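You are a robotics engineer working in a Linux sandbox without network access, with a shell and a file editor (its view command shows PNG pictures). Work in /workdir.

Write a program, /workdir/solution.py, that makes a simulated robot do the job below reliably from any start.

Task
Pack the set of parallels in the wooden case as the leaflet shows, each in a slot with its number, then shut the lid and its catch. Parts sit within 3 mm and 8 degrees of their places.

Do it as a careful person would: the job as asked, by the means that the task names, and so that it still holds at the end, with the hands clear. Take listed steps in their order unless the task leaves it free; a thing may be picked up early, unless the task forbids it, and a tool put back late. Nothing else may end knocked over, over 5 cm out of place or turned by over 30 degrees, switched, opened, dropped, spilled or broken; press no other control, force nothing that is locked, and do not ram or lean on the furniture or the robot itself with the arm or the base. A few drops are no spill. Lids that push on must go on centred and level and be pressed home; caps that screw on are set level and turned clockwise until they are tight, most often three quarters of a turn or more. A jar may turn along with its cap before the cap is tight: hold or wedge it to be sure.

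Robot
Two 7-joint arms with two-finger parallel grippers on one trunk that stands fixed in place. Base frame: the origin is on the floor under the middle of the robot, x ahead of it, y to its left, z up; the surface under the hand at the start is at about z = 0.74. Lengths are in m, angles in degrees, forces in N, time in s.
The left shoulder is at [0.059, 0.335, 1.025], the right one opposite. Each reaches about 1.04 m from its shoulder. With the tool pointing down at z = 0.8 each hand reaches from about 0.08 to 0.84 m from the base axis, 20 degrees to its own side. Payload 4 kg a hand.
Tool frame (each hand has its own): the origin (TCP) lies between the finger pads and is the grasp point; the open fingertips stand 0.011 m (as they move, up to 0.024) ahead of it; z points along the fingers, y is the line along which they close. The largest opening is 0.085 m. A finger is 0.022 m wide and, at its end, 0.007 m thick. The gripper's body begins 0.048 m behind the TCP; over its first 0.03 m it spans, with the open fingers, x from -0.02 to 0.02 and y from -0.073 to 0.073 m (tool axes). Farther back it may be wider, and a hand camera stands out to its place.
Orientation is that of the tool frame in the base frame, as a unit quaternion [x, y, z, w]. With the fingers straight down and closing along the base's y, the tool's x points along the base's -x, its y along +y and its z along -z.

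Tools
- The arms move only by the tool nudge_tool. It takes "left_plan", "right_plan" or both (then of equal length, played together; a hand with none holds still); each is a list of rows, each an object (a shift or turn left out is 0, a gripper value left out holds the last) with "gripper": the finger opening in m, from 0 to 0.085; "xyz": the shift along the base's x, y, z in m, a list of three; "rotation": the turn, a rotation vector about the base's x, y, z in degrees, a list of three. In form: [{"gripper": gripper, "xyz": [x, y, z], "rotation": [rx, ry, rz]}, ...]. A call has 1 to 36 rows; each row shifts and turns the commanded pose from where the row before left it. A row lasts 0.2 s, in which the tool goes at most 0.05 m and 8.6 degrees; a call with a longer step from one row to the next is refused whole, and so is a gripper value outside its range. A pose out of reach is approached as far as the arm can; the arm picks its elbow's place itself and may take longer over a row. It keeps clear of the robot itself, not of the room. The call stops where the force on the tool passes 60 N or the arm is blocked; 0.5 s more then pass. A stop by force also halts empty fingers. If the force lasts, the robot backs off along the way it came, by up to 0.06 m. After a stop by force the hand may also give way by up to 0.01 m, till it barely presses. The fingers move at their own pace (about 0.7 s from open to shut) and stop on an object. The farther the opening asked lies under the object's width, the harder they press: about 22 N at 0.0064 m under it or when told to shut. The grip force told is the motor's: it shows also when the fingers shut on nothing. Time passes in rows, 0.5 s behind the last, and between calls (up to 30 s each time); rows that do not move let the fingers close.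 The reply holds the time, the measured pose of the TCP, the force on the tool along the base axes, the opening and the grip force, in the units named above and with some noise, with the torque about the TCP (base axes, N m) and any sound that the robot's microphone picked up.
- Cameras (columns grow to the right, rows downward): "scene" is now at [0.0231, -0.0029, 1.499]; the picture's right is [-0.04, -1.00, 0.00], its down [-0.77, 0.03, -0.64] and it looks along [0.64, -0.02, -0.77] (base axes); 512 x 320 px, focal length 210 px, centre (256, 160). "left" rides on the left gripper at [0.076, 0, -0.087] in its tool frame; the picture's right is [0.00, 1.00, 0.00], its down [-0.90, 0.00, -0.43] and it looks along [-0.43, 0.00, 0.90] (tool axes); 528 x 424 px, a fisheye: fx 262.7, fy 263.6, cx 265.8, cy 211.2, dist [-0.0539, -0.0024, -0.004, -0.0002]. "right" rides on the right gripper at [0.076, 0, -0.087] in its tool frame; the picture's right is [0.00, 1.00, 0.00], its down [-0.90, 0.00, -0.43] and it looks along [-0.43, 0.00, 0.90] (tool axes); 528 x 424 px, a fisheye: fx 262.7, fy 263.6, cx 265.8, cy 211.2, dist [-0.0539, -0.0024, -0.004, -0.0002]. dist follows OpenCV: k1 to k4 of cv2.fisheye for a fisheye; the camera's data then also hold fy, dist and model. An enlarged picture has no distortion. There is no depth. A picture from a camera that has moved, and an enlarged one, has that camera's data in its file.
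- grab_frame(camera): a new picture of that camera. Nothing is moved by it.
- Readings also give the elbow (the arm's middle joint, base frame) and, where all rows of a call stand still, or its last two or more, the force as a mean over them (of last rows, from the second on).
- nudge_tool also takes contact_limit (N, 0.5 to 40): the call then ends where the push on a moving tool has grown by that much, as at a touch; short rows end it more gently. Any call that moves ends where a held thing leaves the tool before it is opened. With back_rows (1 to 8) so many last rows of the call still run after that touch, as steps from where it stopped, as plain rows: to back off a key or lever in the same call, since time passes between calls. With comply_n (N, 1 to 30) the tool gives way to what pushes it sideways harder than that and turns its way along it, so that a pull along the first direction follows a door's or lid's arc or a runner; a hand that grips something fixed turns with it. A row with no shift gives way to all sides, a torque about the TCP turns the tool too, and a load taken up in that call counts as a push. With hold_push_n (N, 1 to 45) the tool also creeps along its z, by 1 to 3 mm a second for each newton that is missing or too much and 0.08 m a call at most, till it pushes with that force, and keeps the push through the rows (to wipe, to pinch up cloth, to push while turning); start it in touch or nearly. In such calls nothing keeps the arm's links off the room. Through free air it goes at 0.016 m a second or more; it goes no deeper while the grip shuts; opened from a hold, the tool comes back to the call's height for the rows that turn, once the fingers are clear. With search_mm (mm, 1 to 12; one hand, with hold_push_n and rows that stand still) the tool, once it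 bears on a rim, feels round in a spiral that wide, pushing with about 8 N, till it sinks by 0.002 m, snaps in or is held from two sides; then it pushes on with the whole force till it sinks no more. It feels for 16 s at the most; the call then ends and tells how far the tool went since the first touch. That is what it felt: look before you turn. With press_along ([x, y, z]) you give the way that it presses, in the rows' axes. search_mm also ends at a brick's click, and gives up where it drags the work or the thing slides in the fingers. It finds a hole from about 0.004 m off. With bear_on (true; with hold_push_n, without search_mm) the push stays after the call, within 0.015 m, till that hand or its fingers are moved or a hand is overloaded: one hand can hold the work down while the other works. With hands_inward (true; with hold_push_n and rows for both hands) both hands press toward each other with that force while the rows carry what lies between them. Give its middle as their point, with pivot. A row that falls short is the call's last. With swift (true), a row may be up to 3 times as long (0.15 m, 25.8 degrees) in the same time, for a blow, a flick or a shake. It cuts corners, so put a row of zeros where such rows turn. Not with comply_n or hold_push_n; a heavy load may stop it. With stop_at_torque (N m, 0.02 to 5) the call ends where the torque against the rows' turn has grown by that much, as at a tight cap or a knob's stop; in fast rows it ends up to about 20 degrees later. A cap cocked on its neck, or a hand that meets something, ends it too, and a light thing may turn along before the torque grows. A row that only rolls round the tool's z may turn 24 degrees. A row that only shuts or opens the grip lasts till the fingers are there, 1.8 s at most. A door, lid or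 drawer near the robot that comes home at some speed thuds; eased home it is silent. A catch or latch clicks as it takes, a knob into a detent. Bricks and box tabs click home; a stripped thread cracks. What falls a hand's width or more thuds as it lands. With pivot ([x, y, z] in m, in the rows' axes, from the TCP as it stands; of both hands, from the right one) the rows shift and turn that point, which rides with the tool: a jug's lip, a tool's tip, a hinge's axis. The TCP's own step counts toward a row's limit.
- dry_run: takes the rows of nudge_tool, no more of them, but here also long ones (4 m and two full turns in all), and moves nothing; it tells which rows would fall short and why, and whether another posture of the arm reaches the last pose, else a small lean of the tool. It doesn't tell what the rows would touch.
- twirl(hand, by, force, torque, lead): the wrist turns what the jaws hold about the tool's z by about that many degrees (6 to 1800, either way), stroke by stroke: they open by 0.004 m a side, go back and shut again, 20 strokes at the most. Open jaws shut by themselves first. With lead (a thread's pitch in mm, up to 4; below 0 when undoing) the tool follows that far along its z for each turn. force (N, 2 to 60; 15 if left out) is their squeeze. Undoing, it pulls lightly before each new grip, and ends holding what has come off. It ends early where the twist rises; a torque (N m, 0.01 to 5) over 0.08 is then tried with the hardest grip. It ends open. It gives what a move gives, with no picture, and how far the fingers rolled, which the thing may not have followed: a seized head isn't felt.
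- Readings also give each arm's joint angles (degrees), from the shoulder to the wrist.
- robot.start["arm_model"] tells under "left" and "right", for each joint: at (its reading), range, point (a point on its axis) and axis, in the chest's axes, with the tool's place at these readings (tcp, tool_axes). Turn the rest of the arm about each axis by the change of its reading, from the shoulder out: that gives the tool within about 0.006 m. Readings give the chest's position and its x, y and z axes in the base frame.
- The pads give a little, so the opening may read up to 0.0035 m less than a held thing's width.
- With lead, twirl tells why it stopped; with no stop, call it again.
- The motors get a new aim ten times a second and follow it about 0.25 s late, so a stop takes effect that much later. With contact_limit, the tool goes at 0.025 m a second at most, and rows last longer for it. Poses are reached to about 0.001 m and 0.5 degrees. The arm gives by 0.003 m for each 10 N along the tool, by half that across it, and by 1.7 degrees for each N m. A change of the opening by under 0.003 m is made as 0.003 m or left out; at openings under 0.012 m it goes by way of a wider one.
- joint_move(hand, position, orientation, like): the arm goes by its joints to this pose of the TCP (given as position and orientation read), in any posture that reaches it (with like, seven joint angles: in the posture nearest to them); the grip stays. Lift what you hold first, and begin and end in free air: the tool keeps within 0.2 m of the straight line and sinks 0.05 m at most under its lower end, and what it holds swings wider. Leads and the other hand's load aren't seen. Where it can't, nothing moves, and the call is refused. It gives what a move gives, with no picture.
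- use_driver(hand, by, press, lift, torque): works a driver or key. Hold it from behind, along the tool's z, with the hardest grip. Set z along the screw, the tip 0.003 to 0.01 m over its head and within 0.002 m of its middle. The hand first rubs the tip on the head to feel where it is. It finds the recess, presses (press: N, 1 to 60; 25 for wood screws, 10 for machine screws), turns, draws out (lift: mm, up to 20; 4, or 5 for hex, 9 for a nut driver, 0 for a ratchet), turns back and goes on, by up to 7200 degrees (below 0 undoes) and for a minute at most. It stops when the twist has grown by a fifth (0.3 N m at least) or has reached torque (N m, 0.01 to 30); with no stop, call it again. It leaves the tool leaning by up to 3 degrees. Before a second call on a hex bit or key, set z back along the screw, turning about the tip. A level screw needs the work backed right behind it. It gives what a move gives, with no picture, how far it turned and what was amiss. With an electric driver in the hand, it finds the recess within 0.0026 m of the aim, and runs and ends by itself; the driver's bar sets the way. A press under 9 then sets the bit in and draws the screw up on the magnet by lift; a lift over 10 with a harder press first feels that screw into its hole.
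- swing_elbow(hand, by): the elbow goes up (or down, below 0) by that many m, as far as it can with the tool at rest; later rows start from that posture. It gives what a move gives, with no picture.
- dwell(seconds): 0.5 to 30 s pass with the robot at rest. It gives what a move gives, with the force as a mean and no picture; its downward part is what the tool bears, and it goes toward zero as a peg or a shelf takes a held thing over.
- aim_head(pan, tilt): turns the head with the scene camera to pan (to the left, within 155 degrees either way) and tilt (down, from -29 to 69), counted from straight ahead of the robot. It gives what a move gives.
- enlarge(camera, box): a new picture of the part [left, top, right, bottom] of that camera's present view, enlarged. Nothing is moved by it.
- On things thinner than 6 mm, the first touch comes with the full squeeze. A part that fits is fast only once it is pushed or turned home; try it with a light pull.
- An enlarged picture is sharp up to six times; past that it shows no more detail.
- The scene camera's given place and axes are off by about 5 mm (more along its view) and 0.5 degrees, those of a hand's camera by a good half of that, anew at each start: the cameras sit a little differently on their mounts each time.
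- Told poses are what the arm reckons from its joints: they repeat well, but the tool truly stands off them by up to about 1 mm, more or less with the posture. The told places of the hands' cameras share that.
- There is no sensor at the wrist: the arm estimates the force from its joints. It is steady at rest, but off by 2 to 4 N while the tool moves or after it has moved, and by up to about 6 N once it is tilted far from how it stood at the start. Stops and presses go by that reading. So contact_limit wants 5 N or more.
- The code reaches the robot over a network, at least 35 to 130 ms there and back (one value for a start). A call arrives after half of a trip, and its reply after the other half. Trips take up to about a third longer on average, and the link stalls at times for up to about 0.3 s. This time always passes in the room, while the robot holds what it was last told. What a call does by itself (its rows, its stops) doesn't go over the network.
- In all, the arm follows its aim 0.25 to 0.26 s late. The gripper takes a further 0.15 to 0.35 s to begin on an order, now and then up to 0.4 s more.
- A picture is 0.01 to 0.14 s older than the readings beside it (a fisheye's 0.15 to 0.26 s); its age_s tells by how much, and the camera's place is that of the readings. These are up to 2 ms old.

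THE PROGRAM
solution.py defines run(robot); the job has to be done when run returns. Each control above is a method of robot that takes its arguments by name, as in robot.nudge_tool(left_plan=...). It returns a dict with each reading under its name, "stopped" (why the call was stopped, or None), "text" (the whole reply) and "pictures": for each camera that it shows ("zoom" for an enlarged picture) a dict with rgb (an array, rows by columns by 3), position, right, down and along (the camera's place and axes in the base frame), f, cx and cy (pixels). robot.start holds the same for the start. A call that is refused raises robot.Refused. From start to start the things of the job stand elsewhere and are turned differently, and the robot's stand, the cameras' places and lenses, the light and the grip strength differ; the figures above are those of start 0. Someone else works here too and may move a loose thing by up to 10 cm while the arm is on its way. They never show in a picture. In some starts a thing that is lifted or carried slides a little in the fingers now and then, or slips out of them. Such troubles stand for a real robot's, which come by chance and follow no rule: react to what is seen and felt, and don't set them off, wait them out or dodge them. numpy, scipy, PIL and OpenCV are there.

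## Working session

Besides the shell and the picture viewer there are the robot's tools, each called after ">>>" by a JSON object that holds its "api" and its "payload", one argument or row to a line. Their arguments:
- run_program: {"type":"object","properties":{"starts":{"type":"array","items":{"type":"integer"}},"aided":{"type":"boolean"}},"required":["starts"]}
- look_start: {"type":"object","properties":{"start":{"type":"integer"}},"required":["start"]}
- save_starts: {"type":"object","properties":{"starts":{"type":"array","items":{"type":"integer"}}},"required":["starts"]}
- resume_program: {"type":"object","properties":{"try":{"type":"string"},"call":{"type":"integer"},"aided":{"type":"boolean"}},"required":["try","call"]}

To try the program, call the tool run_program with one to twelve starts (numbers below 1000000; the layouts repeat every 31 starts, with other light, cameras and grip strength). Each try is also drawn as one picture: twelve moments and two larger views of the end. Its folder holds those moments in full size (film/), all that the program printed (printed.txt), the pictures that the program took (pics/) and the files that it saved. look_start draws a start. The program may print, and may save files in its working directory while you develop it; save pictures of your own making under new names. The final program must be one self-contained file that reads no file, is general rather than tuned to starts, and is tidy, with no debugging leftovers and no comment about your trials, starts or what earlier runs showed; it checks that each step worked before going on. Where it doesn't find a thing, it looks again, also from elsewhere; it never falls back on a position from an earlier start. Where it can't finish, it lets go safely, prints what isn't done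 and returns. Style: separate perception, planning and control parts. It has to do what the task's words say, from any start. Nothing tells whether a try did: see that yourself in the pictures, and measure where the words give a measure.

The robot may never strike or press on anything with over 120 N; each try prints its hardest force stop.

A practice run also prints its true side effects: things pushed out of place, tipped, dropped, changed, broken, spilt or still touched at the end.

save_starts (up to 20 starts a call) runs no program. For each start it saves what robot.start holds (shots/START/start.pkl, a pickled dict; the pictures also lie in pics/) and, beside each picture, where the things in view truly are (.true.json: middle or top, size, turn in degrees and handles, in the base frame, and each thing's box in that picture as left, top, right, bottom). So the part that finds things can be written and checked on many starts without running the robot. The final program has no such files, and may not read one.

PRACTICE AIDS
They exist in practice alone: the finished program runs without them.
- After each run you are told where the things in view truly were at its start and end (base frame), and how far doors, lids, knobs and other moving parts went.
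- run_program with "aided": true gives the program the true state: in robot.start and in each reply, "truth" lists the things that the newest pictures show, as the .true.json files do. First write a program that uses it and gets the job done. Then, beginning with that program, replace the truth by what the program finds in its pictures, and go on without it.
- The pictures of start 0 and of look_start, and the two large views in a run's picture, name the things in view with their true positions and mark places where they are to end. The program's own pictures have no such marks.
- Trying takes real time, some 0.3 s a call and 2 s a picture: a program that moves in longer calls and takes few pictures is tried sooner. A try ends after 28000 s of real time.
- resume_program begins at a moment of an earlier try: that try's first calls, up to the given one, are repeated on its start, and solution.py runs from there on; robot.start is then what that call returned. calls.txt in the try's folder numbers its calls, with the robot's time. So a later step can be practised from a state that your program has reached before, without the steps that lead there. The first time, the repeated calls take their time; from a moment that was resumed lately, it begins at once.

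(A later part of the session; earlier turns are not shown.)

```bash
cd /workdir && cat src/30_arm.py src/40_survey.py
```

```text
# ======================================================================================
# Control
# ======================================================================================
class Arm:
    """One arm with its gripper and camera."""

    def __init__(self, robot, hand):
        self.robot, self.hand, self.reading = robot, hand, robot.start
        model = robot.start['arm_model'][hand]
        chest = Frame(np.array(robot.start['chest position']), np.array(robot.start['chest axes']).T)
        self.reach = Reach(chest(model['point'][1]))
        self.side = np.sign(self.reach.shoulder[1])
        self.roll_sign = np.sign(np.dot(model['axis'][6], model['tool_axes'][2]))
        self.load = None                # the part in the fingers, in the tool's frame
        self.clicks = 0
        self.opening = float(self.read('grip_width'))
        self.aim = self.measured_pose()
        self.mount, self.tint = Frame(np.zeros(3)), bench_tint(robot.start['pictures'][hand]['rgb'])
        self.first_view = self.view(robot.start['pictures'][hand])

    def read(self, name):
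        return np.array(self.reading[f'{self.hand}_{name}'])

    @property
    def tool(self):
        return Frame(self.read('position'), Rotation.from_quat(self.read('orientation')).as_matrix())

    def measured_pose(self):
        roll = self.roll_sign * self.read('joint angles')[6] * DEG
        return frame_pose(self.tool, self.reach.outward(self.tool.p) - roll)

    def balls(self):
        points = np.zeros((0, 3)) if self.load is None else self.load.box().points(15 * MM)
        return np.vstack([hand_balls(self.opening), np.c_[points, np.zeros(len(points))]])

    # ---- moving ----
    def play(self, poses, opening=None, **options):
        """Runs one row for each pose; tells whether it got to the end without a stop."""
        for first in range(0, len(poses), 36):
            part = np.vstack([self.aim, poses[first:first + 36]])
            axes = Rotation.from_matrix(pose_axes(part))
            turns = (axes[1:] * axes[:-1].inv()).as_rotvec(degrees=True)
            rows = [{'xyz': shift.tolist(), 'rotation': spin.tolist()}
                    for shift, spin in zip(np.diff(part[:, :3], axis=0), turns)]
            if opening is not None and first == 0:
                self.opening = rows[0]['gripper'] = float(opening)
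            self.reading = self.robot.nudge_tool(**{f'{self.hand}_plan': rows}, **options)
            log(reply=self.reading, arm=self)
            self.clicks += 'click' in self.reading['text']
            stopped = self.reading['stopped'] or 'out of reach' in self.reading['text']
            self.aim = frame_pose(self.tool, self.measured_pose()[3]) if stopped else part[-1]
            self.feel_load()
            if stopped:
                return False
        return True

    def feel_load(self):
        if self.load is not None and self.read('grip_width') < self.opening - 2.5 * MM:
            kind, self.load = self.load.kind, None
            raise Lost(kind, self.tool.p, 'slipped out of the fingers')

    def rows_through(self, poses, speed):
        """Row poses along straight lines through the poses, eased at every corner."""
        rows, start = [], self.aim
        for goal in poses:
            d = goal - start
            count = max(np.linalg.norm(d[:3]) / (0.2 * speed),
                        (abs(d[3]) + np.linalg.norm(d[4:])) / (8 * DEG))
            count = int(np.ceil(count)) + 1
            pace = np.minimum(np.minimum(np.arange(count), np.arange(count)[::-1]) + 1, 2.0)
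            rows.extend(start + np.cumsum(pace)[:, None] / pace.sum() * d)
            start = goal
        return rows

    def follow(self, poses, speed=0.2, opening=None, rest=0, **options):
        rows = self.rows_through(poses, speed)
        return self.play(np.array(rows + rows[-1:] * rest), opening, **options)

    def steer(self, frames, speed=0.05, **options):
        """Takes the tool through nearby frames, making up for how far it lags behind its aim."""
        lag = self.aim - frame_pose(self.tool, self.aim[3])
        return self.follow([frame_pose(f, self.aim[3]) + lag for f in frames], speed, **options)

    def sweep(self, frames, **options):
        """Takes the tool along a curve without halting, one row to a frame."""
        lag = self.aim - frame_pose(self.tool, self.aim[3])
        return self.play(np.array([frame_pose(f, self.aim[3]) + lag for f in frames + frames[-1:]]), **options)

    def shift(self, by, speed=0.08, **options):
        return self.follow([self.aim + np.r_[by, 0, 0, 0]], speed, **options)

    def travel(self, goal, boxes, opening=None, rest=0):
        """Goes to a pose through free air."""
        self.raise_elbow()
        balls = self.balls() if opening is None else np.vstack([self.balls(), hand_balls(opening)])
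        route = find_route(self.reach, self.aim, goal, balls, boxes)
        if not self.follow(route, 0.2, opening, rest):
            raise Trouble(f'the {self.hand} arm was stopped on its way')
        self.raise_elbow()

    def raise_elbow(self):
        poses = self.aim[None]
        sag = self.reach.joints(poses, pose_axes(poses))[0][0, 2] - self.read('elbow')[2]
        if sag > 0.03:
            self.reading = self.robot.swing_elbow(hand=self.hand, by=float(sag))
            log('  elbow', self.hand, sag)
            self.feel_load()

    def untwist(self):
        """Leaves a posture with the shoulder turned back to front, which has little range."""
        if abs(self.read('joint angles')[0]) > 90:
            like = [0, 20, 0, 85, 0, 75, float(self.read('joint angles')[6])]
            self.reading = self.robot.joint_move(hand=self.hand, position=self.tool.p.tolist(),
                                                 orientation=self.read('orientation').tolist(), like=like)
            log('UNTWIST', self.reading['text'])
            self.aim = self.measured_pose()

    # ---- gripping ----
    def pinch(self, width):
        """Shuts the fingers, and tells whether they hold something of that width."""
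        self.play(np.array([self.aim] * 2), 0.0)
        self.opening = float(self.read('grip_width'))
        log('  pinch', self.opening, self.read('wrist_force'))
        return abs(self.opening - width) < 2 * MM

    def release(self, opening):
        self.load = None
        self.play(np.array([self.aim] * 2), opening)

    # ---- looking ----
    def view(self, picture):
        """A view of a picture just taken, its camera's place reckoned from this arm's tool."""
        axes = np.array([picture['right'], picture['down'], picture['along']]).T @ CAMERA_AXES.T
        log(picture=picture, arm=self)
        return View({**picture, 'position': self.tool.p + axes @ CAMERA_PLACE}, self.mount, self.tint,
                    finger_boxes(self.tool, self.opening))

    def look(self):
        return self.view(self.robot.grab_frame(camera=self.hand)['pictures'][self.hand])

    def zoom(self, points):
        """An enlarged picture of the points."""
        camera = self.tool @ Frame(CAMERA_PLACE, CAMERA_AXES) @ self.mount
        pixels = self.first_view.pixels(camera.local(points))
        size = np.array(self.first_view.rgb.shape[1::-1])
        low, high = np.clip(pixels.min(axis=0), 0, size), np.clip(pixels.max(axis=0), 0, size)
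        half = np.clip((high - low).max() / 2 + 4, 70, size.min() / 2 - 1)
        middle = np.clip((low + high) / 2, half, size - half)
        box = [int(v) for v in np.r_[middle - half, middle + half]]
        return self.view(self.robot.enlarge(camera=self.hand, box=box)['pictures']['zoom'])


class Scout:
    """Moves the hands' cameras about to find out where things are."""

    def __init__(self, robot):
        self.arms = [Arm(robot, 'left'), Arm(robot, 'right')]
        self.reaches = [arm.reach for arm in self.arms]
        self.bench = None

    # ---- sharing the room ----
    def other(self, arm):
        return self.arms[1 - self.arms.index(arm)]

    def boxes_for(self, arm):
        """All that an arm must keep clear of, the other arm with its load too."""
        other = self.other(arm)
        load = [] if other.load is None else [other.load.kind.box(other.tool @ other.load.frame)]
        return self.bench.boxes() + other.reach.boxes(other.tool, other.opening) + load

    def rest(self, arm):
        pose = np.array([0.42, 0.48 * arm.side, TABLE_Z + 0.33, 0.0, 0.0, 0.0])
        if pose_distance(arm.aim, pose) > 0.02:
            arm.travel(pose, self.boxes_for(arm))

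    def use(self, arm):
        """Takes the other arm out of this one's way."""
        self.rest(self.other(arm))
        return arm

    def arm_of(self, reach):
        return self.use(self.arms[self.reaches.index(reach)])

    def nearest_arm(self, point):
        return min(self.arms, key=lambda arm: abs(point[1] - arm.reach.shoulder[1]))

    def overlook(self, arm, x, y):
        """The pose that puts a hand's camera high over a place of the bench."""
        eye = np.array([x, y, TABLE_Z + 0.45])
        pose = np.r_[eye, 0.0, 20 * DEG * heading(arm.reach.outward(eye))[:2]]
        pose[:3] -= pose_axes(pose)[0] @ CAMERA_PLACE
        return pose

    def close_views(self, arm, points, eyes, yaws=None):
        """Up to four enlarged pictures of the points, each from another place."""
        boxes, tried = self.bench.boxes(), []
        for pose in vantages(arm.reach, arm.aim, points, eyes, arm.balls(), boxes,
                             self.bench.lid_boxes(), yaws):
            eye = pose_frame(pose)(CAMERA_PLACE)
            if all(np.linalg.norm((eye - other)[:2]) > 0.055 for other in tried):
                tried.append(eye)
                self.use(arm).travel(pose, boxes, rest=2)
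                yield arm.zoom(points)
            if len(tried) == 4:
                return

    # ---- the first look round ----
    def survey(self):
        views = [arm.first_view for arm in self.arms]
        for arm in self.arms:
            arm.follow([np.r_[arm.aim[:2], TABLE_Z + 0.4, arm.aim[3:]]])
            arm.untwist()
            arm.follow([self.overlook(arm, 0.65, 0.33 * arm.side)], rest=1)
            views.append(arm.look())
        left = self.arms[0]
        for x, y in ((0.68, 0.03), (0.76, 0.1), (0.6, 0.0)):
            left.follow([self.overlook(left, x, y)], rest=1)
            views.append(left.look())
            case = find_case(views[-1])
            if case is not None:
                break
        else:
            raise Trouble('the case was not found')
        self.bench = lay_out(views, case)
        for arm in self.arms:
            self.calibrate(arm)
        self.read_racks()
        for kind in (STONE, BOTTLE):
            self.search(kind, views=views)

    def calibrate(self, arm):
        """Finds how a hand's camera sits on its mount, by the case as seen from two sides."""
        views, cases = [], []
        for side in (1, -1, 1, -1):
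            case = self.bench.case
            points, eyes = case(1.15 * ARROWS[[0, 7, 24, 31]]), eyes_over(case.p, 0.2)
            yaws = arm.reach.outward(case.p) + side * np.arange(70, 111, 20) * DEG
            view = next(self.close_views(arm, points, eyes, yaws), None)
            if view is not None:
                _, rough = match_case(view, case, 0.16, np.arange(-2, 3) * DEG, MM)
                views.append(view)
                cases.append(refine_case(view, rough, rough.p, [], calibrated=False))
            if view is None or cases[-1] is None:
                self.find_case_again(arm)
                views, cases = [], []
            if len(views) == 2:
                arm.mount, case = fit_mount(views, cases)
                log('CAL', arm.hand, arm.mount.p / MM, Rotation.from_matrix(arm.mount.R).as_rotvec(degrees=True), case.p, case.yaw / DEG)
                return self.bench.place_case(case)
        raise Trouble('the case could not be seen closely')

    def read_racks(self):
        """Notes the parallels that stand in the racks."""
        found = []
        for rack in self.bench.racks:
            top, best = rack.shifted(20 * MM * UP), []
            points = Box(top, np.array([0.13, 0.055, 0.0])).points()
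            for view in self.close_views(self.nearest_arm(rack.p), points, eyes_over(top.p, 0.24)):
                best = max(best, find_parallels(view, rack), key=len)
                if len(best) == len(SIZES):
                    break
            found += best
        self.bench.parts += name_parallels(found)
        log('RACK', [(p.kind.name[:2], (p.frame.p[:2] / MM).round().tolist()) for p in self.bench.parts])

    # ---- looking again ----
    def find_case_again(self, arm):
        last = self.bench.case.p
        for shift in (0, 0, 0), (0.06, 0.06, 0), (-0.06, -0.06, 0):
            self.use(arm).travel(self.overlook(arm, *(last + shift)[:2]), self.bench.boxes(), rest=2)
            case = find_case(arm.look())
            log('CASE AGAIN', show(case and self.bench.case.inverse() @ case))
            if case is not None:
                return self.bench.place_case(case)
        raise Trouble('the case was not found again')

    def wide_views(self, near):
        """Pictures from high over the bench, the first of them near a point."""
        places = [np.array([x, y]) for x in (0.55, 0.75) for y in (-0.3, -0.1, 0.1, 0.3)]
        for place in sorted(places, key=lambda place: np.linalg.norm(place - near[:2])):
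            arm = self.use(self.nearest_arm(place))
            arm.travel(self.overlook(arm, *place), self.bench.boxes(), rest=2)
            yield arm.look()

    def likely_places(self, kind, near, views):
        """Points near which a part may be: where it was lost, and where its colour shows."""
        bench = self.bench
        if near is not None:
            yield near
        screens = bench.screens() + ([] if kind in (STONE, BOTTLE) else [case_box(bench.case).grown(5 * MM)])
        for some in itertools.chain([views], ([view] for view in self.wide_views(bench.case.p if near is None else near))):
            spots = [spot for view in some for spot in sightings(view, kind, bench.top, screens)]
            log('SPOTS', kind.name, [(p[:2].round(3).tolist(), round(a * 1e6)) for p, a in spots])
            yield from (point for point, _ in sorted(spots, key=lambda spot: -spot[1])[:2])
        yield from bench.case(rectangle(*INSERT_HALF / 2))

    def search(self, kind, near=None, views=()):
        """Finds a part of a kind that is not where it was last seen, and notes it."""
        tried = []
        for point in self.likely_places(kind, near, views):
            if all(np.linalg.norm((point - other)[:2]) > 0.03 for other in tried):
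                tried.append(point)
                if self.examine(kind, np.r_[point[:2], INSERT_Z]):
                    return
        raise Trouble(f'the {kind.name} was not found')

    def examine(self, kind, point):
        """Looks for a part near a point from several sides, and notes it if it is there."""
        bench, points = self.bench, Box(Frame(point), np.array([0.09, 0.09, 0.0])).points()
        arm, views = self.nearest_arm(point), []
        for arm in (arm, self.other(arm)):
            if len(views) < 3:
                views += self.close_views(arm, points, eyes_around(point, 0.2))
        frame = len(views) > 1 and find_part(views, kind, point, bench.screens(), bench.boxes(), bench.boxes(sunk=RECESS_DEPTH))
        log('FOUND', kind.name, 'near', point[:2], len(views), frame and (frame.p, frame.R[2].round(2), round(frame.yaw / DEG)))
        if frame:
            bench.note(kind, frame)
        return bool(frame)
```

```bash
cd /workdir && cat src/50_pack.py src/60_close.py dev/log.py dev/build.sh dev/lib.py
```

```text
def way_in(kind, goal):
    """The frames by which a part enters its seat: over it, one bottom corner in, and level."""
    corner = np.array([kind.size[0] / 2, 0.0, -kind.height])

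    def stage(inset, depth, rise):
        tilted = Frame(np.zeros(3)).turned([0.0, rise * MM / kind.size[0], 0.0], corner)
        return goal @ tilted.shifted([-inset * MM, 0.0, RECESS_DEPTH - depth * MM])

    if kind.is_round:
        return [stage(0, depth, 0) for depth in (-2.5, 2, 3, 3.5)]
    return [stage(4, -2.5, 7.5), stage(4, 3.5, 7.5), stage(-1.2, 3.5, 7.5), stage(-1.2, 3.5, 0)]


class Packer(Scout):
    """Brings the parts into the case."""

    def grasp(self, arm, move, in_air=False):
        """Looks at a part closely, and takes it between the fingers; the way to draw it out."""
        bench, grip, kind = self.bench, move.grip, move.part.kind
        out = ways_out([move.start @ grip.tool], [LIFT])[0, 0]
        arm.travel(arm.reach.pose(move.start.shifted(out) @ grip.tool), self.boxes_for(arm), grip.opening, rest=2)
        view = arm.zoom(kind.box(move.start).grown(9 * MM).points())
        if in_air:
            giver = self.other(arm)
            screens, freedom = finger_boxes(giver.tool, giver.opening), leeway(1.5, 1.5, 1.5, 1.5, 1.5, 1.5)
        else:
            bench.parts.remove(move.part)
            screens, freedom = bench.screens(), leeway(2, 1.5, 0.3, 0, 0.1, 1)
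        frame, clear = fit_part([view], kind, move.start, freedom, screens)
        log('TAKE', kind.name, arm.hand, show(move.start.inverse() @ frame), round(clear, 2), 'cost', round(move.cost, 2), 'grip', show(grip.tool)[:3])
        if clear < 0.3:
            raise Lost(kind, move.start.p, 'is not where it was')
        if not in_air:
            frame.p[2] = move.start.p[2]
        tool = frame @ grip.tool
        reached = arm.steer([tool.shifted(2 * out / 3), tool], contact_limit=12, rest=1)
        held = grip.tool.inverse()
        held = held.shifted(((arm.tool.inverse() @ frame).p - held.p) * [1, 0, 1])
        if not (reached and arm.pinch(grip.width)):
            arm.release(grip.opening)
            arm.shift(out)
            raise Lost(kind, frame.p, 'did not come between the fingers')
        arm.load = Part(kind, held)
        return out

    def hand_over(self, giver, move):
        """Holds a part out, and lets the other arm take it; returns that arm."""
        taker, onward = self.other(giver), move.onward
        giver.travel(giver.reach.pose(move.goal @ move.grip.tool), self.bench.boxes(), rest=2)
        start = giver.tool @ giver.load.frame @ move.goal.inverse() @ onward.start
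        try:
            self.grasp(taker, replace(onward, start=start), in_air=True)
        except Lost as trouble:
            giver.follow([giver.aim])
            raise Trouble(trouble)
        giver.release(move.grip.opening)
        giver.shift(-40 * MM * giver.tool.R[:, 2])
        return self.use(taker)

    def measure_case(self, arm, points, screens=()):
        """Looks at the case around some points; the view, and whether the case was there."""
        bench, middle = self.bench, points.mean(axis=0)
        ahead = (2 * middle + arm.tool(CAMERA_PLACE)) / 3
        marks = ARROWS[np.argsort(np.linalg.norm((bench.case(ARROWS) - ahead)[:, :2], axis=1))[:9]]
        view = arm.zoom(np.vstack([points, bench.case(marks + 8 * MM * unit(marks - marks.mean(axis=0)))]))
        case = refine_case(view, bench.case, middle, bench.screens() + list(screens))
        log('  case', show(case and bench.case.inverse() @ case))
        if case is not None:
            bench.place_case(case)
        return view, case is not None

    def watch(self, arm):
        """Measures the held part and the case under it; the part's frame in the tool's."""
        kind, frame = arm.load.kind, arm.tool @ arm.load.frame
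        box = kind.box(frame).grown(2 * MM)
        view, found = self.measure_case(arm, box.grown(4 * MM).points(), [box])
        return arm.tool.inverse() @ fit_held(view, kind, frame), found

    def insert(self, arm, held, goal):
        """Lowers the held part into its seat, and tells whether it went all the way."""
        over, dipped, *rest = [stage @ held.inverse() for stage in way_in(arm.load.kind, goal)]
        for tools, limit in (([over], 12), ([over], 12), ([dipped], 12), (rest, 25)):
            free = arm.steer(tools, 0.02, rest=1, contact_limit=limit)
            log('  stage', free, show(held.inverse() @ tools[-1].inverse() @ arm.tool @ held), arm.read('wrist_force'))
            if not free:
                return False
        arm.shift(-7.5 * MM * UP, 0.02, rest=1, contact_limit=15)
        log('  seat', show(goal.inverse() @ arm.tool @ held), arm.read('wrist_force'))
        return goal.local(arm.tool(held.p))[2] < 2.6 * MM

    def deliver(self, arm, seat):
        """Puts the held part into one of its seats, and looks whether it sits there."""
        bench, kind, sure = self.bench, arm.load.kind, False
        grip = Grip(arm.load.frame.inverse(), arm.opening, 0.0)
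        for tries_left in (3, 2, 1, 0):
            cost, goal = placings(arm.reach, bench, arm.load, bench.case @ kind.seat(seat), [grip])[0]
            if np.isinf(cost):
                raise Trouble(f'the place of the {kind.name} is out of reach')
            place, door = bench.case.inverse() @ goal, goal.shifted(door_shift(bench.case, goal))
            arm.travel(arm.reach.pose(door @ grip.tool), bench.boxes(), rest=2)
            held, found = self.watch(arm)
            if not (found or sure):
                self.find_case_again(arm)
                sure = True
                continue
            arm.steer([(bench.case @ place).shifted(HOVER * UP) @ held.inverse()], rest=2, contact_limit=12)
            held, _ = self.watch(arm)
            if self.insert(arm, held, bench.case @ place):
                break
            arm.shift(HOVER * UP)
        else:
            raise Trouble(f'the {kind.name} does not go into its place')
        arm.shift(1.5 * MM * UP)
        arm.release(grip.opening)
        arm.shift(HOVER * UP)
        bench.parts.append(Part(kind, bench.case @ kind.seat(seat), seat))
        self.inspect(arm, bench.parts[-1])

    def inspect(self, arm, part):
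        """Makes sure, by a look from the side, that a packed part sits in its seat."""
        bench, kind = self.bench, part.kind
        for side in (1, -1), (-1, 1):
            points = part.box().grown(6 * MM).points()
            eyes = eyes_around(part.frame.p, 0.15, np.outer(side, part.frame.R[:, 1]))
            for pose in vantages(arm.reach, arm.aim, points, eyes, arm.balls(), bench.boxes(), bench.lid_boxes()):
                arm.travel(pose, bench.boxes(), rest=2)
                view, found = self.measure_case(arm, points)
                if found and is_seated(view, kind, part.frame, bench.screens(without=part)):
                    return
                if not found:
                    self.find_case_again(arm)
                break
        bench.parts.remove(part)
        raise Lost(kind, part.frame.p, 'does not sit in its place')

    def set_down(self, arm, goals):
        """Puts the held part on the bench, at the first of some frames that the arm reaches."""
        bench, kind = self.bench, arm.load.kind
        grip = Grip(arm.load.frame.inverse(), arm.opening, 0.0)
        for goal in goals:
            cost, goal = placings(arm.reach, bench, arm.load, goal, [grip])[0]
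            if np.isfinite(cost):
                self.use(arm).travel(arm.reach.pose(goal.shifted(LIFT * UP) @ grip.tool), bench.boxes())
                arm.steer([goal.shifted(-MM * UP) @ grip.tool], rest=1, contact_limit=8)
                bench.note(kind, settled(kind, arm.tool @ arm.load.frame))
                arm.release(grip.opening)
                arm.shift(LIFT * UP)
                return
        raise Trouble(f'there is no place to put the {kind.name} down')

    def empty_hands(self):
        for arm in self.arms:
            if arm.load is not None:
                lying = abs(arm.load.frame.R[2, 2]) < 0.55
                part = Part(arm.load.kind, arm.tool @ arm.load.frame)
                self.set_down(arm, free_spots(self.bench, part, lying))

    def move_one(self, kind):
        """Takes a loose part of a kind to its seat, or else to a better place on the bench."""
        busy = min(self.arms, key=lambda arm: np.linalg.norm(arm.aim[:2] - self.bench.case.p[:2]))
        move = max(plan_next(self.reaches, self.bench, kind), key=lambda move: move.reach is busy.reach)
        arm = self.arm_of(move.reach)
        arm.shift(self.grasp(arm, move))
        if move.onward is not None:
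            self.deliver(self.hand_over(arm, move), move.onward.seat)
        elif move.seat is not None:
            self.deliver(arm, move.seat)
        else:
            self.set_down(arm, [move.goal])

    def pack(self, kind):
        """Fills the seats of a kind, mending what goes wrong on the way."""
        bench, lost = self.bench, None
        for _ in range(10):
            if not bench.free_seats(kind):
                return
            try:
                self.empty_hands()
                if lost is not None or not bench.loose(kind):
                    point, lost = lost, None
                    self.search(kind, point)
                else:
                    self.move_one(kind)
            except Trouble as trouble:
                print(f'Trying again: {trouble}.')
                log('TROUBLE', trouble)
                lost = trouble.point if isinstance(trouble, Lost) else None
        raise Trouble(f'the {kind.name} could not be packed')


class Job(Packer):
    """The whole job, with the work on the case itself."""

    def draw_case_near(self):
        """Slides the case toward the robot, by the seated oilstone, if it is hard to reach."""
        bench = self.bench
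        legs = plan_case_shifts(self.reaches, bench)
        move = plan_drag(self.reaches, bench, sum(legs)) if legs else None
        log('DRAG', legs, move and move.cost)
        if move is None:
            return
        arm = self.arm_of(move.reach)
        self.grasp(arm, move)
        start, arm.load = arm.tool.p, None
        for leg in legs:
            arm.shift(leg, 0.025, rest=1, contact_limit=30)
            log('  leg', arm.read('wrist_force'), arm.read('grip_width'))
        bench.parts.append(move.part)
        bench.place_case(bench.case.shifted((arm.tool.p - start) * [1, 1, 0]))
        arm.release(move.grip.opening)
        arm.shift(LIFT * UP)
        self.inspect(arm, move.part)

    def lower_lid(self):
        """Pinches the hasp by its edges, and eases the lid down by it."""
        bench, plan = self.bench, plan_lid(self.reaches, self.bench)
        if plan is None:
            raise Trouble('the lid is out of reach')
        arm, tools = self.arm_of(plan[0]), plan[1]
        back = -35 * MM * tools[0].R[:, 2]
        arm.travel(arm.reach.pose(tools[0].shifted(back)), bench.boxes(), HASP_GAP, rest=1)
        if not (arm.steer(tools[:1], rest=1, contact_limit=10) and arm.pinch(HASP_WIDTH)):
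            arm.release(HASP_GAP)
            arm.shift(back)
            raise Trouble('the hasp did not come between the fingers')
        arm.sweep(tools[1:], contact_limit=20)
        log('  lid', show(tools[-1].inverse() @ arm.tool), arm.read('wrist_force'), arm.read('grip_width'))
        arm.release(HASP_GAP)
        arm.shift(-35 * MM * arm.tool.R[:, 2])
        bench.lid = 0.0

    def shut_lid(self):
        bench = self.bench
        for _ in range(3):
            try:
                self.lower_lid()
            except Trouble as trouble:
                print(f'Trying again: {trouble}.')
                log('TROUBLE', trouble)
            if self.see_lid_shut():
                return
            self.find_case_again(self.nearest_arm(bench.case.p))
        raise Trouble('the lid could not be shut')

    def see_lid_shut(self):
        """Looks whether the lid lies on the case, and measures the case by it."""
        bench, top = self.bench, self.bench.case.shifted(LID_DEPTH * UP)
        bench.lid = LID_OPEN
        arm = min(self.arms, key=lambda arm: np.linalg.norm(arm.aim[:2] - top.p[:2]))
        for view in self.close_views(arm, top(1.1 * rectangle(*CASE_HALF)), eyes_over(top.p, 0.28)):
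            case = refine_shut_case(view, bench.case)
            if case is not None:
                bench.lid = 0.0
                bench.place_case(case)
                return True
        return False

    def shut_catch(self):
        """Folds the hasp down with the fingertips, and presses it home till it clicks."""
        for _ in range(3):
            plan = plan_catch(self.reaches, self.bench)
            if plan is None:
                raise Trouble('the catch is out of reach')
            arm, tools = self.arm_of(plan[0]), plan[1]
            arm.travel(arm.reach.pose(tools[0].shifted(20 * MM * UP)), self.bench.boxes(), 0.0, rest=1)
            clicks = arm.clicks
            arm.sweep(tools, contact_limit=15)
            log('  catch', show(tools[-1].inverse() @ arm.tool), arm.read('wrist_force'), arm.clicks - clicks)
            arm.shift(-20 * MM * self.bench.case.R[:, 1])
            arm.shift(80 * MM * UP)
            if arm.clicks > clicks:
                return
            self.see_lid_shut()
        raise Trouble('the catch did not click')

    def pack_tools(self):
        """Packs the oilstone and the oil bottle, and brings the case within reach."""
        if go_straight(self.reaches, self.bench, BOTTLE):
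            self.pack(BOTTLE)
        for _ in range(3):
            self.pack(STONE)
            try:
                self.draw_case_near()
                break
            except Trouble as trouble:
                print(f'Trying again: {trouble}.')
                log('TROUBLE', trouble)
        self.pack(BOTTLE)

    def stand_clear(self):
        self.empty_hands()
        for arm in self.arms:
            self.rest(arm)


def run(robot):
    job = Job(robot)
    log(job=job)
    steps = [('finding the case and the parts', job.survey),
             ('packing the oilstone and the oil bottle', job.pack_tools),
             *[(f'packing the {kind.name}s', partial(job.pack, kind)) for kind in PARALLELS.values()],
             ('shutting the lid', job.shut_lid),
             ('shutting the catch', job.shut_catch)]
    try:
        while steps:
            steps[0][1]()
            steps.pop(0)
    except (Trouble, robot.Refused) as trouble:
        print(f'Stopped: {trouble}. Not done: {"; ".join(name for name, _ in steps)}.')
        log('STOPPED', trouble)
    try:
        if job.bench is not None:
            job.stand_clear()
    except (Trouble, robot.Refused) as trouble:
        print(f'The hands are not at rest: {trouble}.')

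import pickle, time
np.set_printoptions(precision=4, suppress=True, linewidth=200, legacy='1.25')
LOG = {'file': open('log.txt', 'w', buffering=1), 'n': -2, 'time': 0.0}


def show(frame):
    if frame is None: return None
    return np.r_[frame.p / MM, Rotation.from_matrix(frame.R).as_rotvec(degrees=True)].round(1).tolist()


def log(*words, picture=None, arm=None, reply=None, plan=None, job=None, **_):
    if job is not None: LOG['job'] = job
    if plan is not None and LOG.get('plans'): words = ('plan', plan)
    if reply is not None:
        LOG['time'] = reply['time_s']
        heard = [l for l in reply['text'].split('\n') if 'heard' in l]
        stop = reply['stopped'] and 'changed by as much' not in reply['stopped']
        if stop or heard or 'out of reach' in reply['text']:
            words = ('!!', arm.hand, reply['stopped'], heard, 'out of reach' in reply['text'] and 'OUT OF REACH', arm.read('joint angles'))
    if picture is not None:
        LOG['n'] += 1
        meta = {k: v for k, v in picture.items() if k != 'rgb'}
        job = LOG.get('job'); b = job and job.bench
        state = b and dict(case=(b.case.p, b.case.R), top=(b.top.frame.p, b.top.half), racks=[(r.p, r.R) for r in b.racks], lid=b.lid, leaflets=[(l.frame.p, l.frame.R, l.half) for l in b.leaflets],
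                           parts=[(p.kind.name, p.frame.p, p.frame.R, p.seat) for p in b.parts])
        load = arm.load and (arm.load.kind.name, arm.load.frame.p, arm.load.frame.R)
        if LOG['n'] > 0:
            pickle.dump((meta, arm.hand, (arm.tool.p, arm.tool.R), (arm.mount.p, arm.mount.R), arm.tint, arm.opening, state, load), open(f'v{LOG["n"]:03d}.pkl', 'wb'))
    if words:
        print(f'{LOG["time"]:6.1f} v{LOG["n"]:03d}', *words, file=LOG['file'])
#!/bin/bash
# build.sh [extra files...]: joins src/*.py (+ extras) into solution.py
cd /workdir; cat src/*.py "$@" > solution.py; python3 -m py_compile solution.py && wc -l solution.py
python3 dev/names.py
import sys,json,glob,pickle,cv2,numpy as np
np.set_printoptions(precision=4,suppress=True,linewidth=200)
for f in sorted(glob.glob('/workdir/src/*.py')): exec(compile(open(f).read(),f,'exec'))
def pic(path):
    path=path[:-4] if path.endswith('.png') else path
    d=json.load(open(path+'.json')); d={k:(np.array(v) if isinstance(v,list) else v) for k,v in d.items()}
    d['rgb']=cv2.imread(path+'.png')[:,:,::-1].copy(); return d
def draw_box(im,view,box,col=(0,0,255),s=1):
    c=np.array(list(itertools.product(*[(-h,h) for h in box.half])))
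    for i in range(8):
        for j in range(i):
            if (c[i]!=c[j]).sum()==1:
                u=(view.project(box.frame(np.linspace(c[i],c[j],12)))+0.5)*s-0.5
                cv2.polylines(im,[(u*16).astype(np.int32)],False,col,1,cv2.LINE_AA,4)
def bgr(view,s=1): return cv2.resize(view.rgb[:,:,::-1].copy(),None,fx=s,fy=s,interpolation=cv2.INTER_CUBIC)
def log(*a,**k):
    if 'fit' in k: globals()['DEBUG']=k['fit']
def show(frame):
    return None if frame is None else np.r_[frame.p / MM, Rotation.from_matrix(frame.R).as_rotvec(degrees=True)].round(2).tolist()
def pngs(run): return [f for f in sorted(glob.glob(f'/workdir/runs/{run}/pics/*.png'),key=lambda f:int(f.split('/')[-1].split('_')[0])) if not f.split('/')[-1].startswith('000')]
def vload(run,n):
    """view number n of a run as the program had it: (view, tool)"""
    meta,hand,tool,mount,tint,*more=pickle.load(open(f'/workdir/runs/{run}/v{n:03d}.pkl','rb')); tool=Frame(*tool)
    axes=np.array([meta['right'],meta['down'],meta['along']]).T@CAMERA_AXES.T
    p={**meta,'rgb':cv2.imread(pngs(run)[n-1])[:,:,::-1].copy(),'position':tool.p+axes@CAMERA_PLACE}
    v=View(p,Frame(*mount),tint,finger_boxes(tool,more[0] if more else 0.085)); v.bench=v.load=None
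    if more and more[1]:
        d=more[1]; racks=[Frame(*r) for r in d['racks']]
        v.bench=Bench(Box(Frame(d['top'][0]),d['top'][1]),racks,[Box(Frame(p,R),h) for p,R,h in d.get('leaflets',[])],Frame(*d['case']),[Part(KINDS[k],Frame(p,R),s) for k,p,R,s in d['parts']],d['lid'])
    if more and more[2]: v.load=Part(KINDS[more[2][0]],Frame(*more[2][1:]))
    return v,tool
KINDS={k.name:k for k in (STONE,BOTTLE,*PARALLELS.values())}
def draw_fit(im,view,s=1,k=0):
    outlines,frame,sup=DEBUG; o=outlines[k]; sup=sup[sum(len(x) for x in outlines[:k]):]
    for p,v in zip(view.project(frame(o[:,0])),sup): cv2.circle(im,tuple((((p+.5)*s-.5)*16).astype(int)),24,(0,int(255*min(1,v*2)),int(255*max(0,1-v*2))),-1,cv2.LINE_AA,4)
```

```bash
cd /workdir && dev/build.sh dev/log.py && cat dev/odd.py dev/vv.py dev/sim.py
```

```text
2199 solution.py
ATTR? arm shape 986
# odd.py runprefix : only the unusual lines of the logs
import sys,glob,re,ast
for d in sorted(glob.glob(f'/workdir/runs/{sys.argv[1]}*')):
    print('==',d.split('/')[-1]); take=''; prev=''
    for l in open(d+'/log.txt'):
        l=l.rstrip(); w=l.split(); odd=False
        v=[ast.literal_eval(x) for x in re.findall(r'\[[-0-9., e]*,[-0-9., e]*\]',l)]
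        if w[2]=='TAKE': take=' '.join(w[:1]+w[3:6]); odd=max(map(abs,v[0][:2]))>6; first=True
        elif w[2]=='watch':
            odd='None' in l or max(map(abs,v[0][:3]))>1.5 or (first and (abs(v[1][0])>1.5 or abs(v[1][2]+0.7)>1.6 or float(w[-1])<0.5)); first=False
        elif w[2]=='seat': odd=v[0][2]>2.2
        elif w[2]=='lies': odd=max(map(abs,v[0][:3]))>1.6 and 'oil b' not in take
        elif w[2] in ('!!','TROUBLE','SKIP','NOTE'): odd=True
        if odd:
            if take!=prev: print('  <',take,'>'); prev=take
            print('  ',l[:int(sys.argv[2]) if len(sys.argv)>2 else 170])
# vv.py ncol size run:n run:n ... : montage of numbered views of several runs into pics/a.png
import sys,glob,subprocess
def P(run): return [f for f in sorted(glob.glob(f'/workdir/runs/{run}/pics/*.png'),key=lambda f:int(f.split('/')[-1].split('_')[0])) if not f.split('/')[-1].startswith('000')]
F=[]
for a in sys.argv[3:]:
    r,ns=a.split(':'); r=r.replace('_','_start')
    F+=[P(r)[int(n)-1 if int(n)>0 else int(n)] for n in ns.split(',')]
subprocess.run(['python3','/workdir/dev/mont.py','/workdir/pics/a.png',sys.argv[1],sys.argv[2]]+F)
# offline planning on the known layouts
exec(open('/workdir/dev/lib.py').read())
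sys.path.insert(0,'/workdir/dev'); from layouts import layout
import time
REACHES=[Reach([0.059,0.335,1.025]),Reach([0.059,-0.335,1.025])]
def bench_of(s):
    cx,cy,yaw,x0,yl,_=layout(s)
    case=Frame.level(cx,cy,INSERT_Z,yaw*DEG)@Frame(np.array([0,0.003,0]))
    top=Box.spanning(Frame(np.zeros(3)),[x0-0.09,yl-0.70,0],[x0+0.51,yl+0.26,2])
    racks=[Frame.level(x0+0.112,y,TABLE_Z+0.015) for y in (yl,yl-0.54)]
    b=Bench(top,racks,[leaflet_box([x0+0.295,yl-0.085],[0,yl+0.26])],case)
    for y,order in ((yl,(26,18,38,22,34,46,30,42)),(yl-0.54,(22,30,18,42,26,38,46,34))):
        for k,size in enumerate(order): b.parts.append(Part(PARALLELS[size],Frame.level(x0+0.032*k,y,RACK_FLOOR_Z+size*MM,np.pi/2)))
    return b
```

>>> {"api": "run_program", "payload": {
  "starts": [25,27,12,36]
}}

```text
start 25: the program ran to its end; ended at 500 s after 260 calls; force stops 0; side effects: none; picture: runs/016_start25/film.png
truly, at the start (base frame, m): wooden case middle [0.778, -0.002, 0.754], turned 127.0 degrees; steel parallel middle [0.486, 0.295, 0.76], turned -90.0 degrees; steel parallel middle [0.518, 0.295, 0.756], turned -90.0 degrees; steel parallel middle [0.55, 0.295, 0.766], turned -90.0 degrees; steel parallel middle [0.582, 0.295, 0.758], turned -90.0 degrees; steel parallel middle [0.614, 0.295, 0.764], turned -90.0 degrees; steel parallel middle [0.646, 0.295, 0.77], turned -90.0 degrees; steel parallel middle [0.678, 0.295, 0.762], turned -90.0 degrees; steel parallel middle [0.71, 0.295, 0.768], turned -90.0 degrees; steel parallel middle [0.486, -0.245, 0.758], turned -90.0 degrees; steel parallel middle [0.518, -0.245, 0.762], turned -90.0 degrees; steel parallel middle [0.55, -0.245, 0.756], turned -90.0 degrees; steel parallel middle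 [0.582, -0.245, 0.768], turned -90.0 degrees; steel parallel middle [0.614, -0.245, 0.76], turned -90.0 degrees; steel parallel middle [0.646, -0.245, 0.766], turned -90.0 degrees; steel parallel middle [0.678, -0.245, 0.77], turned -90.0 degrees
truly, at the end (base frame, m): wooden case middle [0.69, 0.018, 0.754], turned 130.0 degrees; steel parallel middle [0.486, 0.295, 0.76], turned -90.0 degrees; steel parallel middle [0.518, 0.295, 0.756], turned -90.0 degrees; steel parallel middle [0.616, 0.052, 0.779], turned -50.0 degrees; steel parallel middle [0.582, 0.295, 0.758], turned -90.0 degrees; steel parallel middle [0.614, 0.295, 0.764], turned -90.0 degrees; steel parallel middle [0.579, 0.022, 0.783], turned -50.0 degrees; steel parallel middle [0.678, 0.295, 0.762], turned -90.0 degrees; steel parallel middle [0.599, 0.038, 0.781], turned -50.0 degrees; steel parallel middle [0.486, -0.245, 0.758], turned -90.0 degrees; steel parallel middle [0.518, -0.245, 0.762], turned -90.0 degrees; steel parallel middle [0.55, -0.245, 0.756], turned -90.0 degrees; steel parallel middle [0.694, -0.076, 0.781], turned -50.0 degrees; steel parallel middle [0.614, -0.245, 0.76], turned -90.0 degrees; steel parallel middle [0.655, -0.113, 0.789], turned 155.0 degrees; steel parallel middle [0.679, -0.088, 0.783], turned -50.0 degrees
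Trying again: the 38 mm parallel does not go into its place.
Trying again: the 38 mm parallel slipped out of the fingers.
Trying again: the 38 mm parallel is out of reach.
Trying again: the 38 mm parallel is out of reach.
Trying again: the 38 mm parallel is out of reach.
Trying again: the 38 mm parallel is out of reach.
Trying again: the 38 mm parallel is out of reach.
Trying again: the 38 mm parallel is out of reach.
Stopped: the 38 mm parallel could not be packed. Not done: packing the 38 mm parallels; packing the 34 mm parallels; packing the 30 mm parallels; packing the 26 mm parallels; packing the 22 mm parallels; packing the 18 mm parallels; shutting the lid; shutting the catch.

start 27: the program ran to its end; ended at 868 s after 420 calls; force stops 0; side effects: none; picture: runs/016_start27/film.png
truly, at the start (base frame, m): wooden case middle [0.653, 0.096, 0.754], turned 160.0 degrees; steel parallel middle [0.486, 0.345, 0.76], turned -90.0 degrees; steel parallel middle [0.518, 0.345, 0.756], turned -90.0 degrees; steel parallel middle [0.55, 0.345, 0.766], turned -90.0 degrees; steel parallel middle [0.582, 0.345, 0.758], turned -90.0 degrees; steel parallel middle [0.614, 0.345, 0.764], turned -90.0 degrees; steel parallel middle [0.646, 0.345, 0.77], turned -90.0 degrees; steel parallel middle [0.678, 0.345, 0.762], turned -90.0 degrees; steel parallel middle [0.71, 0.345, 0.768], turned -90.0 degrees; steel parallel middle [0.486, -0.195, 0.758], turned -90.0 degrees; steel parallel middle [0.518, -0.195, 0.762], turned -90.0 degrees; steel parallel middle [0.55, -0.195, 0.756], turned -90.0 degrees; steel parallel middle [0.582, -0.195, 0.768], turned -90.0 degrees; steel parallel middle [0.614, -0.195, 0.76], turned -90.0 degrees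; steel parallel middle [0.646, -0.195, 0.766], turned -90.0 degrees; steel parallel middle [0.678, -0.195, 0.77], turned -90.0 degrees
truly, at the end (base frame, m): wooden case middle [0.653, 0.096, 0.754], turned 160.0 degrees; steel parallel middle [0.733, 0.1, 0.773], turned 160.0 degrees; steel parallel middle [0.749, 0.141, 0.769], turned 160.0 degrees; steel parallel middle [0.711, 0.035, 0.779], turned 160.0 degrees; steel parallel middle [0.603, 0.171, 0.771], turned 160.0 degrees; steel parallel middle [0.719, 0.058, 0.777], turned 160.0 degrees; steel parallel middle [0.696, -0.004, 0.783], turned 160.0 degrees; steel parallel middle [0.726, 0.077, 0.775], turned 160.0 degrees; steel parallel middle [0.704, 0.017, 0.781], turned 160.0 degrees; steel parallel middle [0.741, 0.12, 0.771], turned -20.0 degrees; steel parallel middle [0.588, 0.13, 0.775], turned 160.0 degrees; steel parallel middle [0.61, 0.192, 0.769], turned -20.0 degrees; steel parallel middle [0.565, 0.068, 0.781], turned 160.0 degrees; steel parallel middle [0.595, 0.15, 0.773], turned 160.0 degrees; steel parallel middle [0.572, 0.086, 0.779], turned -20.0 degrees; steel parallel middle [0.557, 0.047, 0.783], turned -20.0 degrees

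start 12: the program ran to its end; ended at 773 s after 401 calls; force stops 0; side effects: para on the floor; picture: runs/016_start12/film.png
truly, at the start (base frame, m): wooden case middle [0.597, -0.014, 0.754], turned -7.0 degrees; steel parallel middle [0.486, 0.295, 0.76], turned -90.0 degrees; steel parallel middle [0.518, 0.295, 0.756], turned -90.0 degrees; steel parallel middle [0.55, 0.295, 0.766], turned -90.0 degrees; steel parallel middle [0.582, 0.295, 0.758], turned -90.0 degrees; steel parallel middle [0.614, 0.295, 0.764], turned -90.0 degrees; steel parallel middle [0.646, 0.295, 0.77], turned -90.0 degrees; steel parallel middle [0.678, 0.295, 0.762], turned -90.0 degrees; steel parallel middle [0.71, 0.295, 0.768], turned -90.0 degrees; steel parallel middle [0.486, -0.245, 0.758], turned -90.0 degrees; steel parallel middle [0.518, -0.245, 0.762], turned -90.0 degrees; steel parallel middle [0.55, -0.245, 0.756], turned -90.0 degrees; steel parallel middle [0.582, -0.245, 0.768], turned -90.0 degrees; steel parallel middle [0.614, -0.245, 0.76], turned -90.0 degrees; steel parallel middle [0.646, -0.245, 0.766], turned -90.0 degrees; steel parallel middle [0.678, -0.245, 0.77], turned -90.0 degrees
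truly, at the end (base frame, m): wooden case middle [0.598, -0.014, 0.754], turned -7.0 degrees; steel parallel middle [0.521, -0.034, 0.773], turned -7.0 degrees; steel parallel middle [0.518, -0.057, 0.769], turned -7.0 degrees; steel parallel middle [0.676, 0.014, 0.779], turned -7.0 degrees; steel parallel middle [0.216, 0.383, 0.002], turned -104.0 degrees; steel parallel middle [0.527, 0.009, 0.777], turned -7.0 degrees; steel parallel middle [0.682, 0.055, 0.783], turned -7.0 degrees; steel parallel middle [0.524, -0.012, 0.775], turned -7.0 degrees; steel parallel middle [0.679, 0.036, 0.781], turned -7.0 degrees; steel parallel middle [0.665, -0.076, 0.771], turned 173.0 degrees; steel parallel middle [0.671, -0.032, 0.775], turned 173.0 degrees; steel parallel middle [0.662, -0.098, 0.769], turned 173.0 degrees; steel parallel middle [0.532, 0.052, 0.781], turned 173.0 degrees; steel parallel middle [0.668, -0.054, 0.773], turned 173.0 degrees; steel parallel middle [0.529, 0.03, 0.779], turned 173.0 degrees; steel parallel middle [0.535, 0.074, 0.783], turned 173.0 degrees
Trying again: the 22 mm parallel slipped out of the fingers.
Trying again: the 18 mm parallel is not where it was.
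Trying again: the 18 mm parallel is out of reach.
Trying again: the 18 mm parallel is out of reach.
Trying again: the 18 mm parallel is out of reach.
Trying again: the 18 mm parallel is out of reach.
Trying again: the 18 mm parallel is out of reach.
Trying again: the 18 mm parallel is out of reach.
Trying again: the 18 mm parallel is out of reach.
Stopped: the 18 mm parallel could not be packed. Not done: packing the 18 mm parallels; shutting the lid; shutting the catch.

start 36: the program ran to its end; ended at 344 s after 158 calls; force stops 0; side effects: none; picture: runs/016_start36/film.png
truly, at the start (base frame, m): wooden case middle [0.692, 0.086, 0.754], turned 178.0 degrees; steel parallel middle [0.536, 0.345, 0.76], turned -90.0 degrees; steel parallel middle [0.568, 0.345, 0.756], turned -90.0 degrees; steel parallel middle [0.6, 0.345, 0.766], turned -90.0 degrees; steel parallel middle [0.632, 0.345, 0.758], turned -90.0 degrees; steel parallel middle [0.664, 0.345, 0.764], turned -90.0 degrees; steel parallel middle [0.696, 0.345, 0.77], turned -90.0 degrees; steel parallel middle [0.728, 0.345, 0.762], turned -90.0 degrees; steel parallel middle [0.76, 0.345, 0.768], turned -90.0 degrees; steel parallel middle [0.536, -0.195, 0.758], turned -90.0 degrees; steel parallel middle [0.568, -0.195, 0.762], turned -90.0 degrees; steel parallel middle [0.6, -0.195, 0.756], turned -90.0 degrees; steel parallel middle [0.632, -0.195, 0.768], turned -90.0 degrees; steel parallel middle [0.664, -0.195, 0.76], turned -90.0 degrees; steel parallel middle [0.696, -0.195, 0.766], turned -90.0 degrees; steel parallel middle [0.728, -0.195, 0.77], turned -90.0 degrees
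truly, at the end (base frame, m): wooden case middle [0.692, 0.086, 0.754], turned 178.0 degrees; steel parallel middle [0.536, 0.345, 0.76], turned -90.0 degrees; steel parallel middle [0.568, 0.345, 0.756], turned -90.0 degrees; steel parallel middle [0.6, 0.345, 0.766], turned -90.0 degrees; steel parallel middle [0.632, 0.345, 0.758], turned -90.0 degrees; steel parallel middle [0.664, 0.345, 0.764], turned -90.0 degrees; steel parallel middle [0.764, 0.004, 0.783], turned 178.0 degrees; steel parallel middle [0.728, 0.345, 0.762], turned -90.0 degrees; steel parallel middle [0.765, 0.027, 0.781], turned 179.0 degrees; steel parallel middle [0.536, -0.195, 0.758], turned -90.0 degrees; steel parallel middle [0.568, -0.195, 0.762], turned -90.0 degrees; steel parallel middle [0.6, -0.195, 0.756], turned -90.0 degrees; steel parallel middle [0.648, -0.186, 0.763], turned -90.0 degrees; steel parallel middle [0.667, -0.195, 0.76], turned -90.0 degrees; steel parallel middle [0.696, -0.195, 0.766], turned -90.0 degrees; steel parallel middle [0.616, 0.008, 0.783], turned 178.0 degrees
Trying again: the 42 mm parallel slipped out of the fingers.
Trying again: the 42 mm parallel is out of reach.
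Trying again: the 42 mm parallel is out of reach.
Trying again: the 42 mm parallel is out of reach.
Trying again: the 42 mm parallel is out of reach.
Trying again: the 42 mm parallel is out of reach.
Trying again: the 42 mm parallel is out of reach.
Trying again: the 42 mm parallel is out of reach.
Stopped: the 42 mm parallel could not be packed. Not done: packing the 42 mm parallels; packing the 38 mm parallels; packing the 34 mm parallels; packing the 30 mm parallels; packing the 26 mm parallels; packing the 22 mm parallels; packing the 18 mm parallels; shutting the lid; shutting the catch.
```

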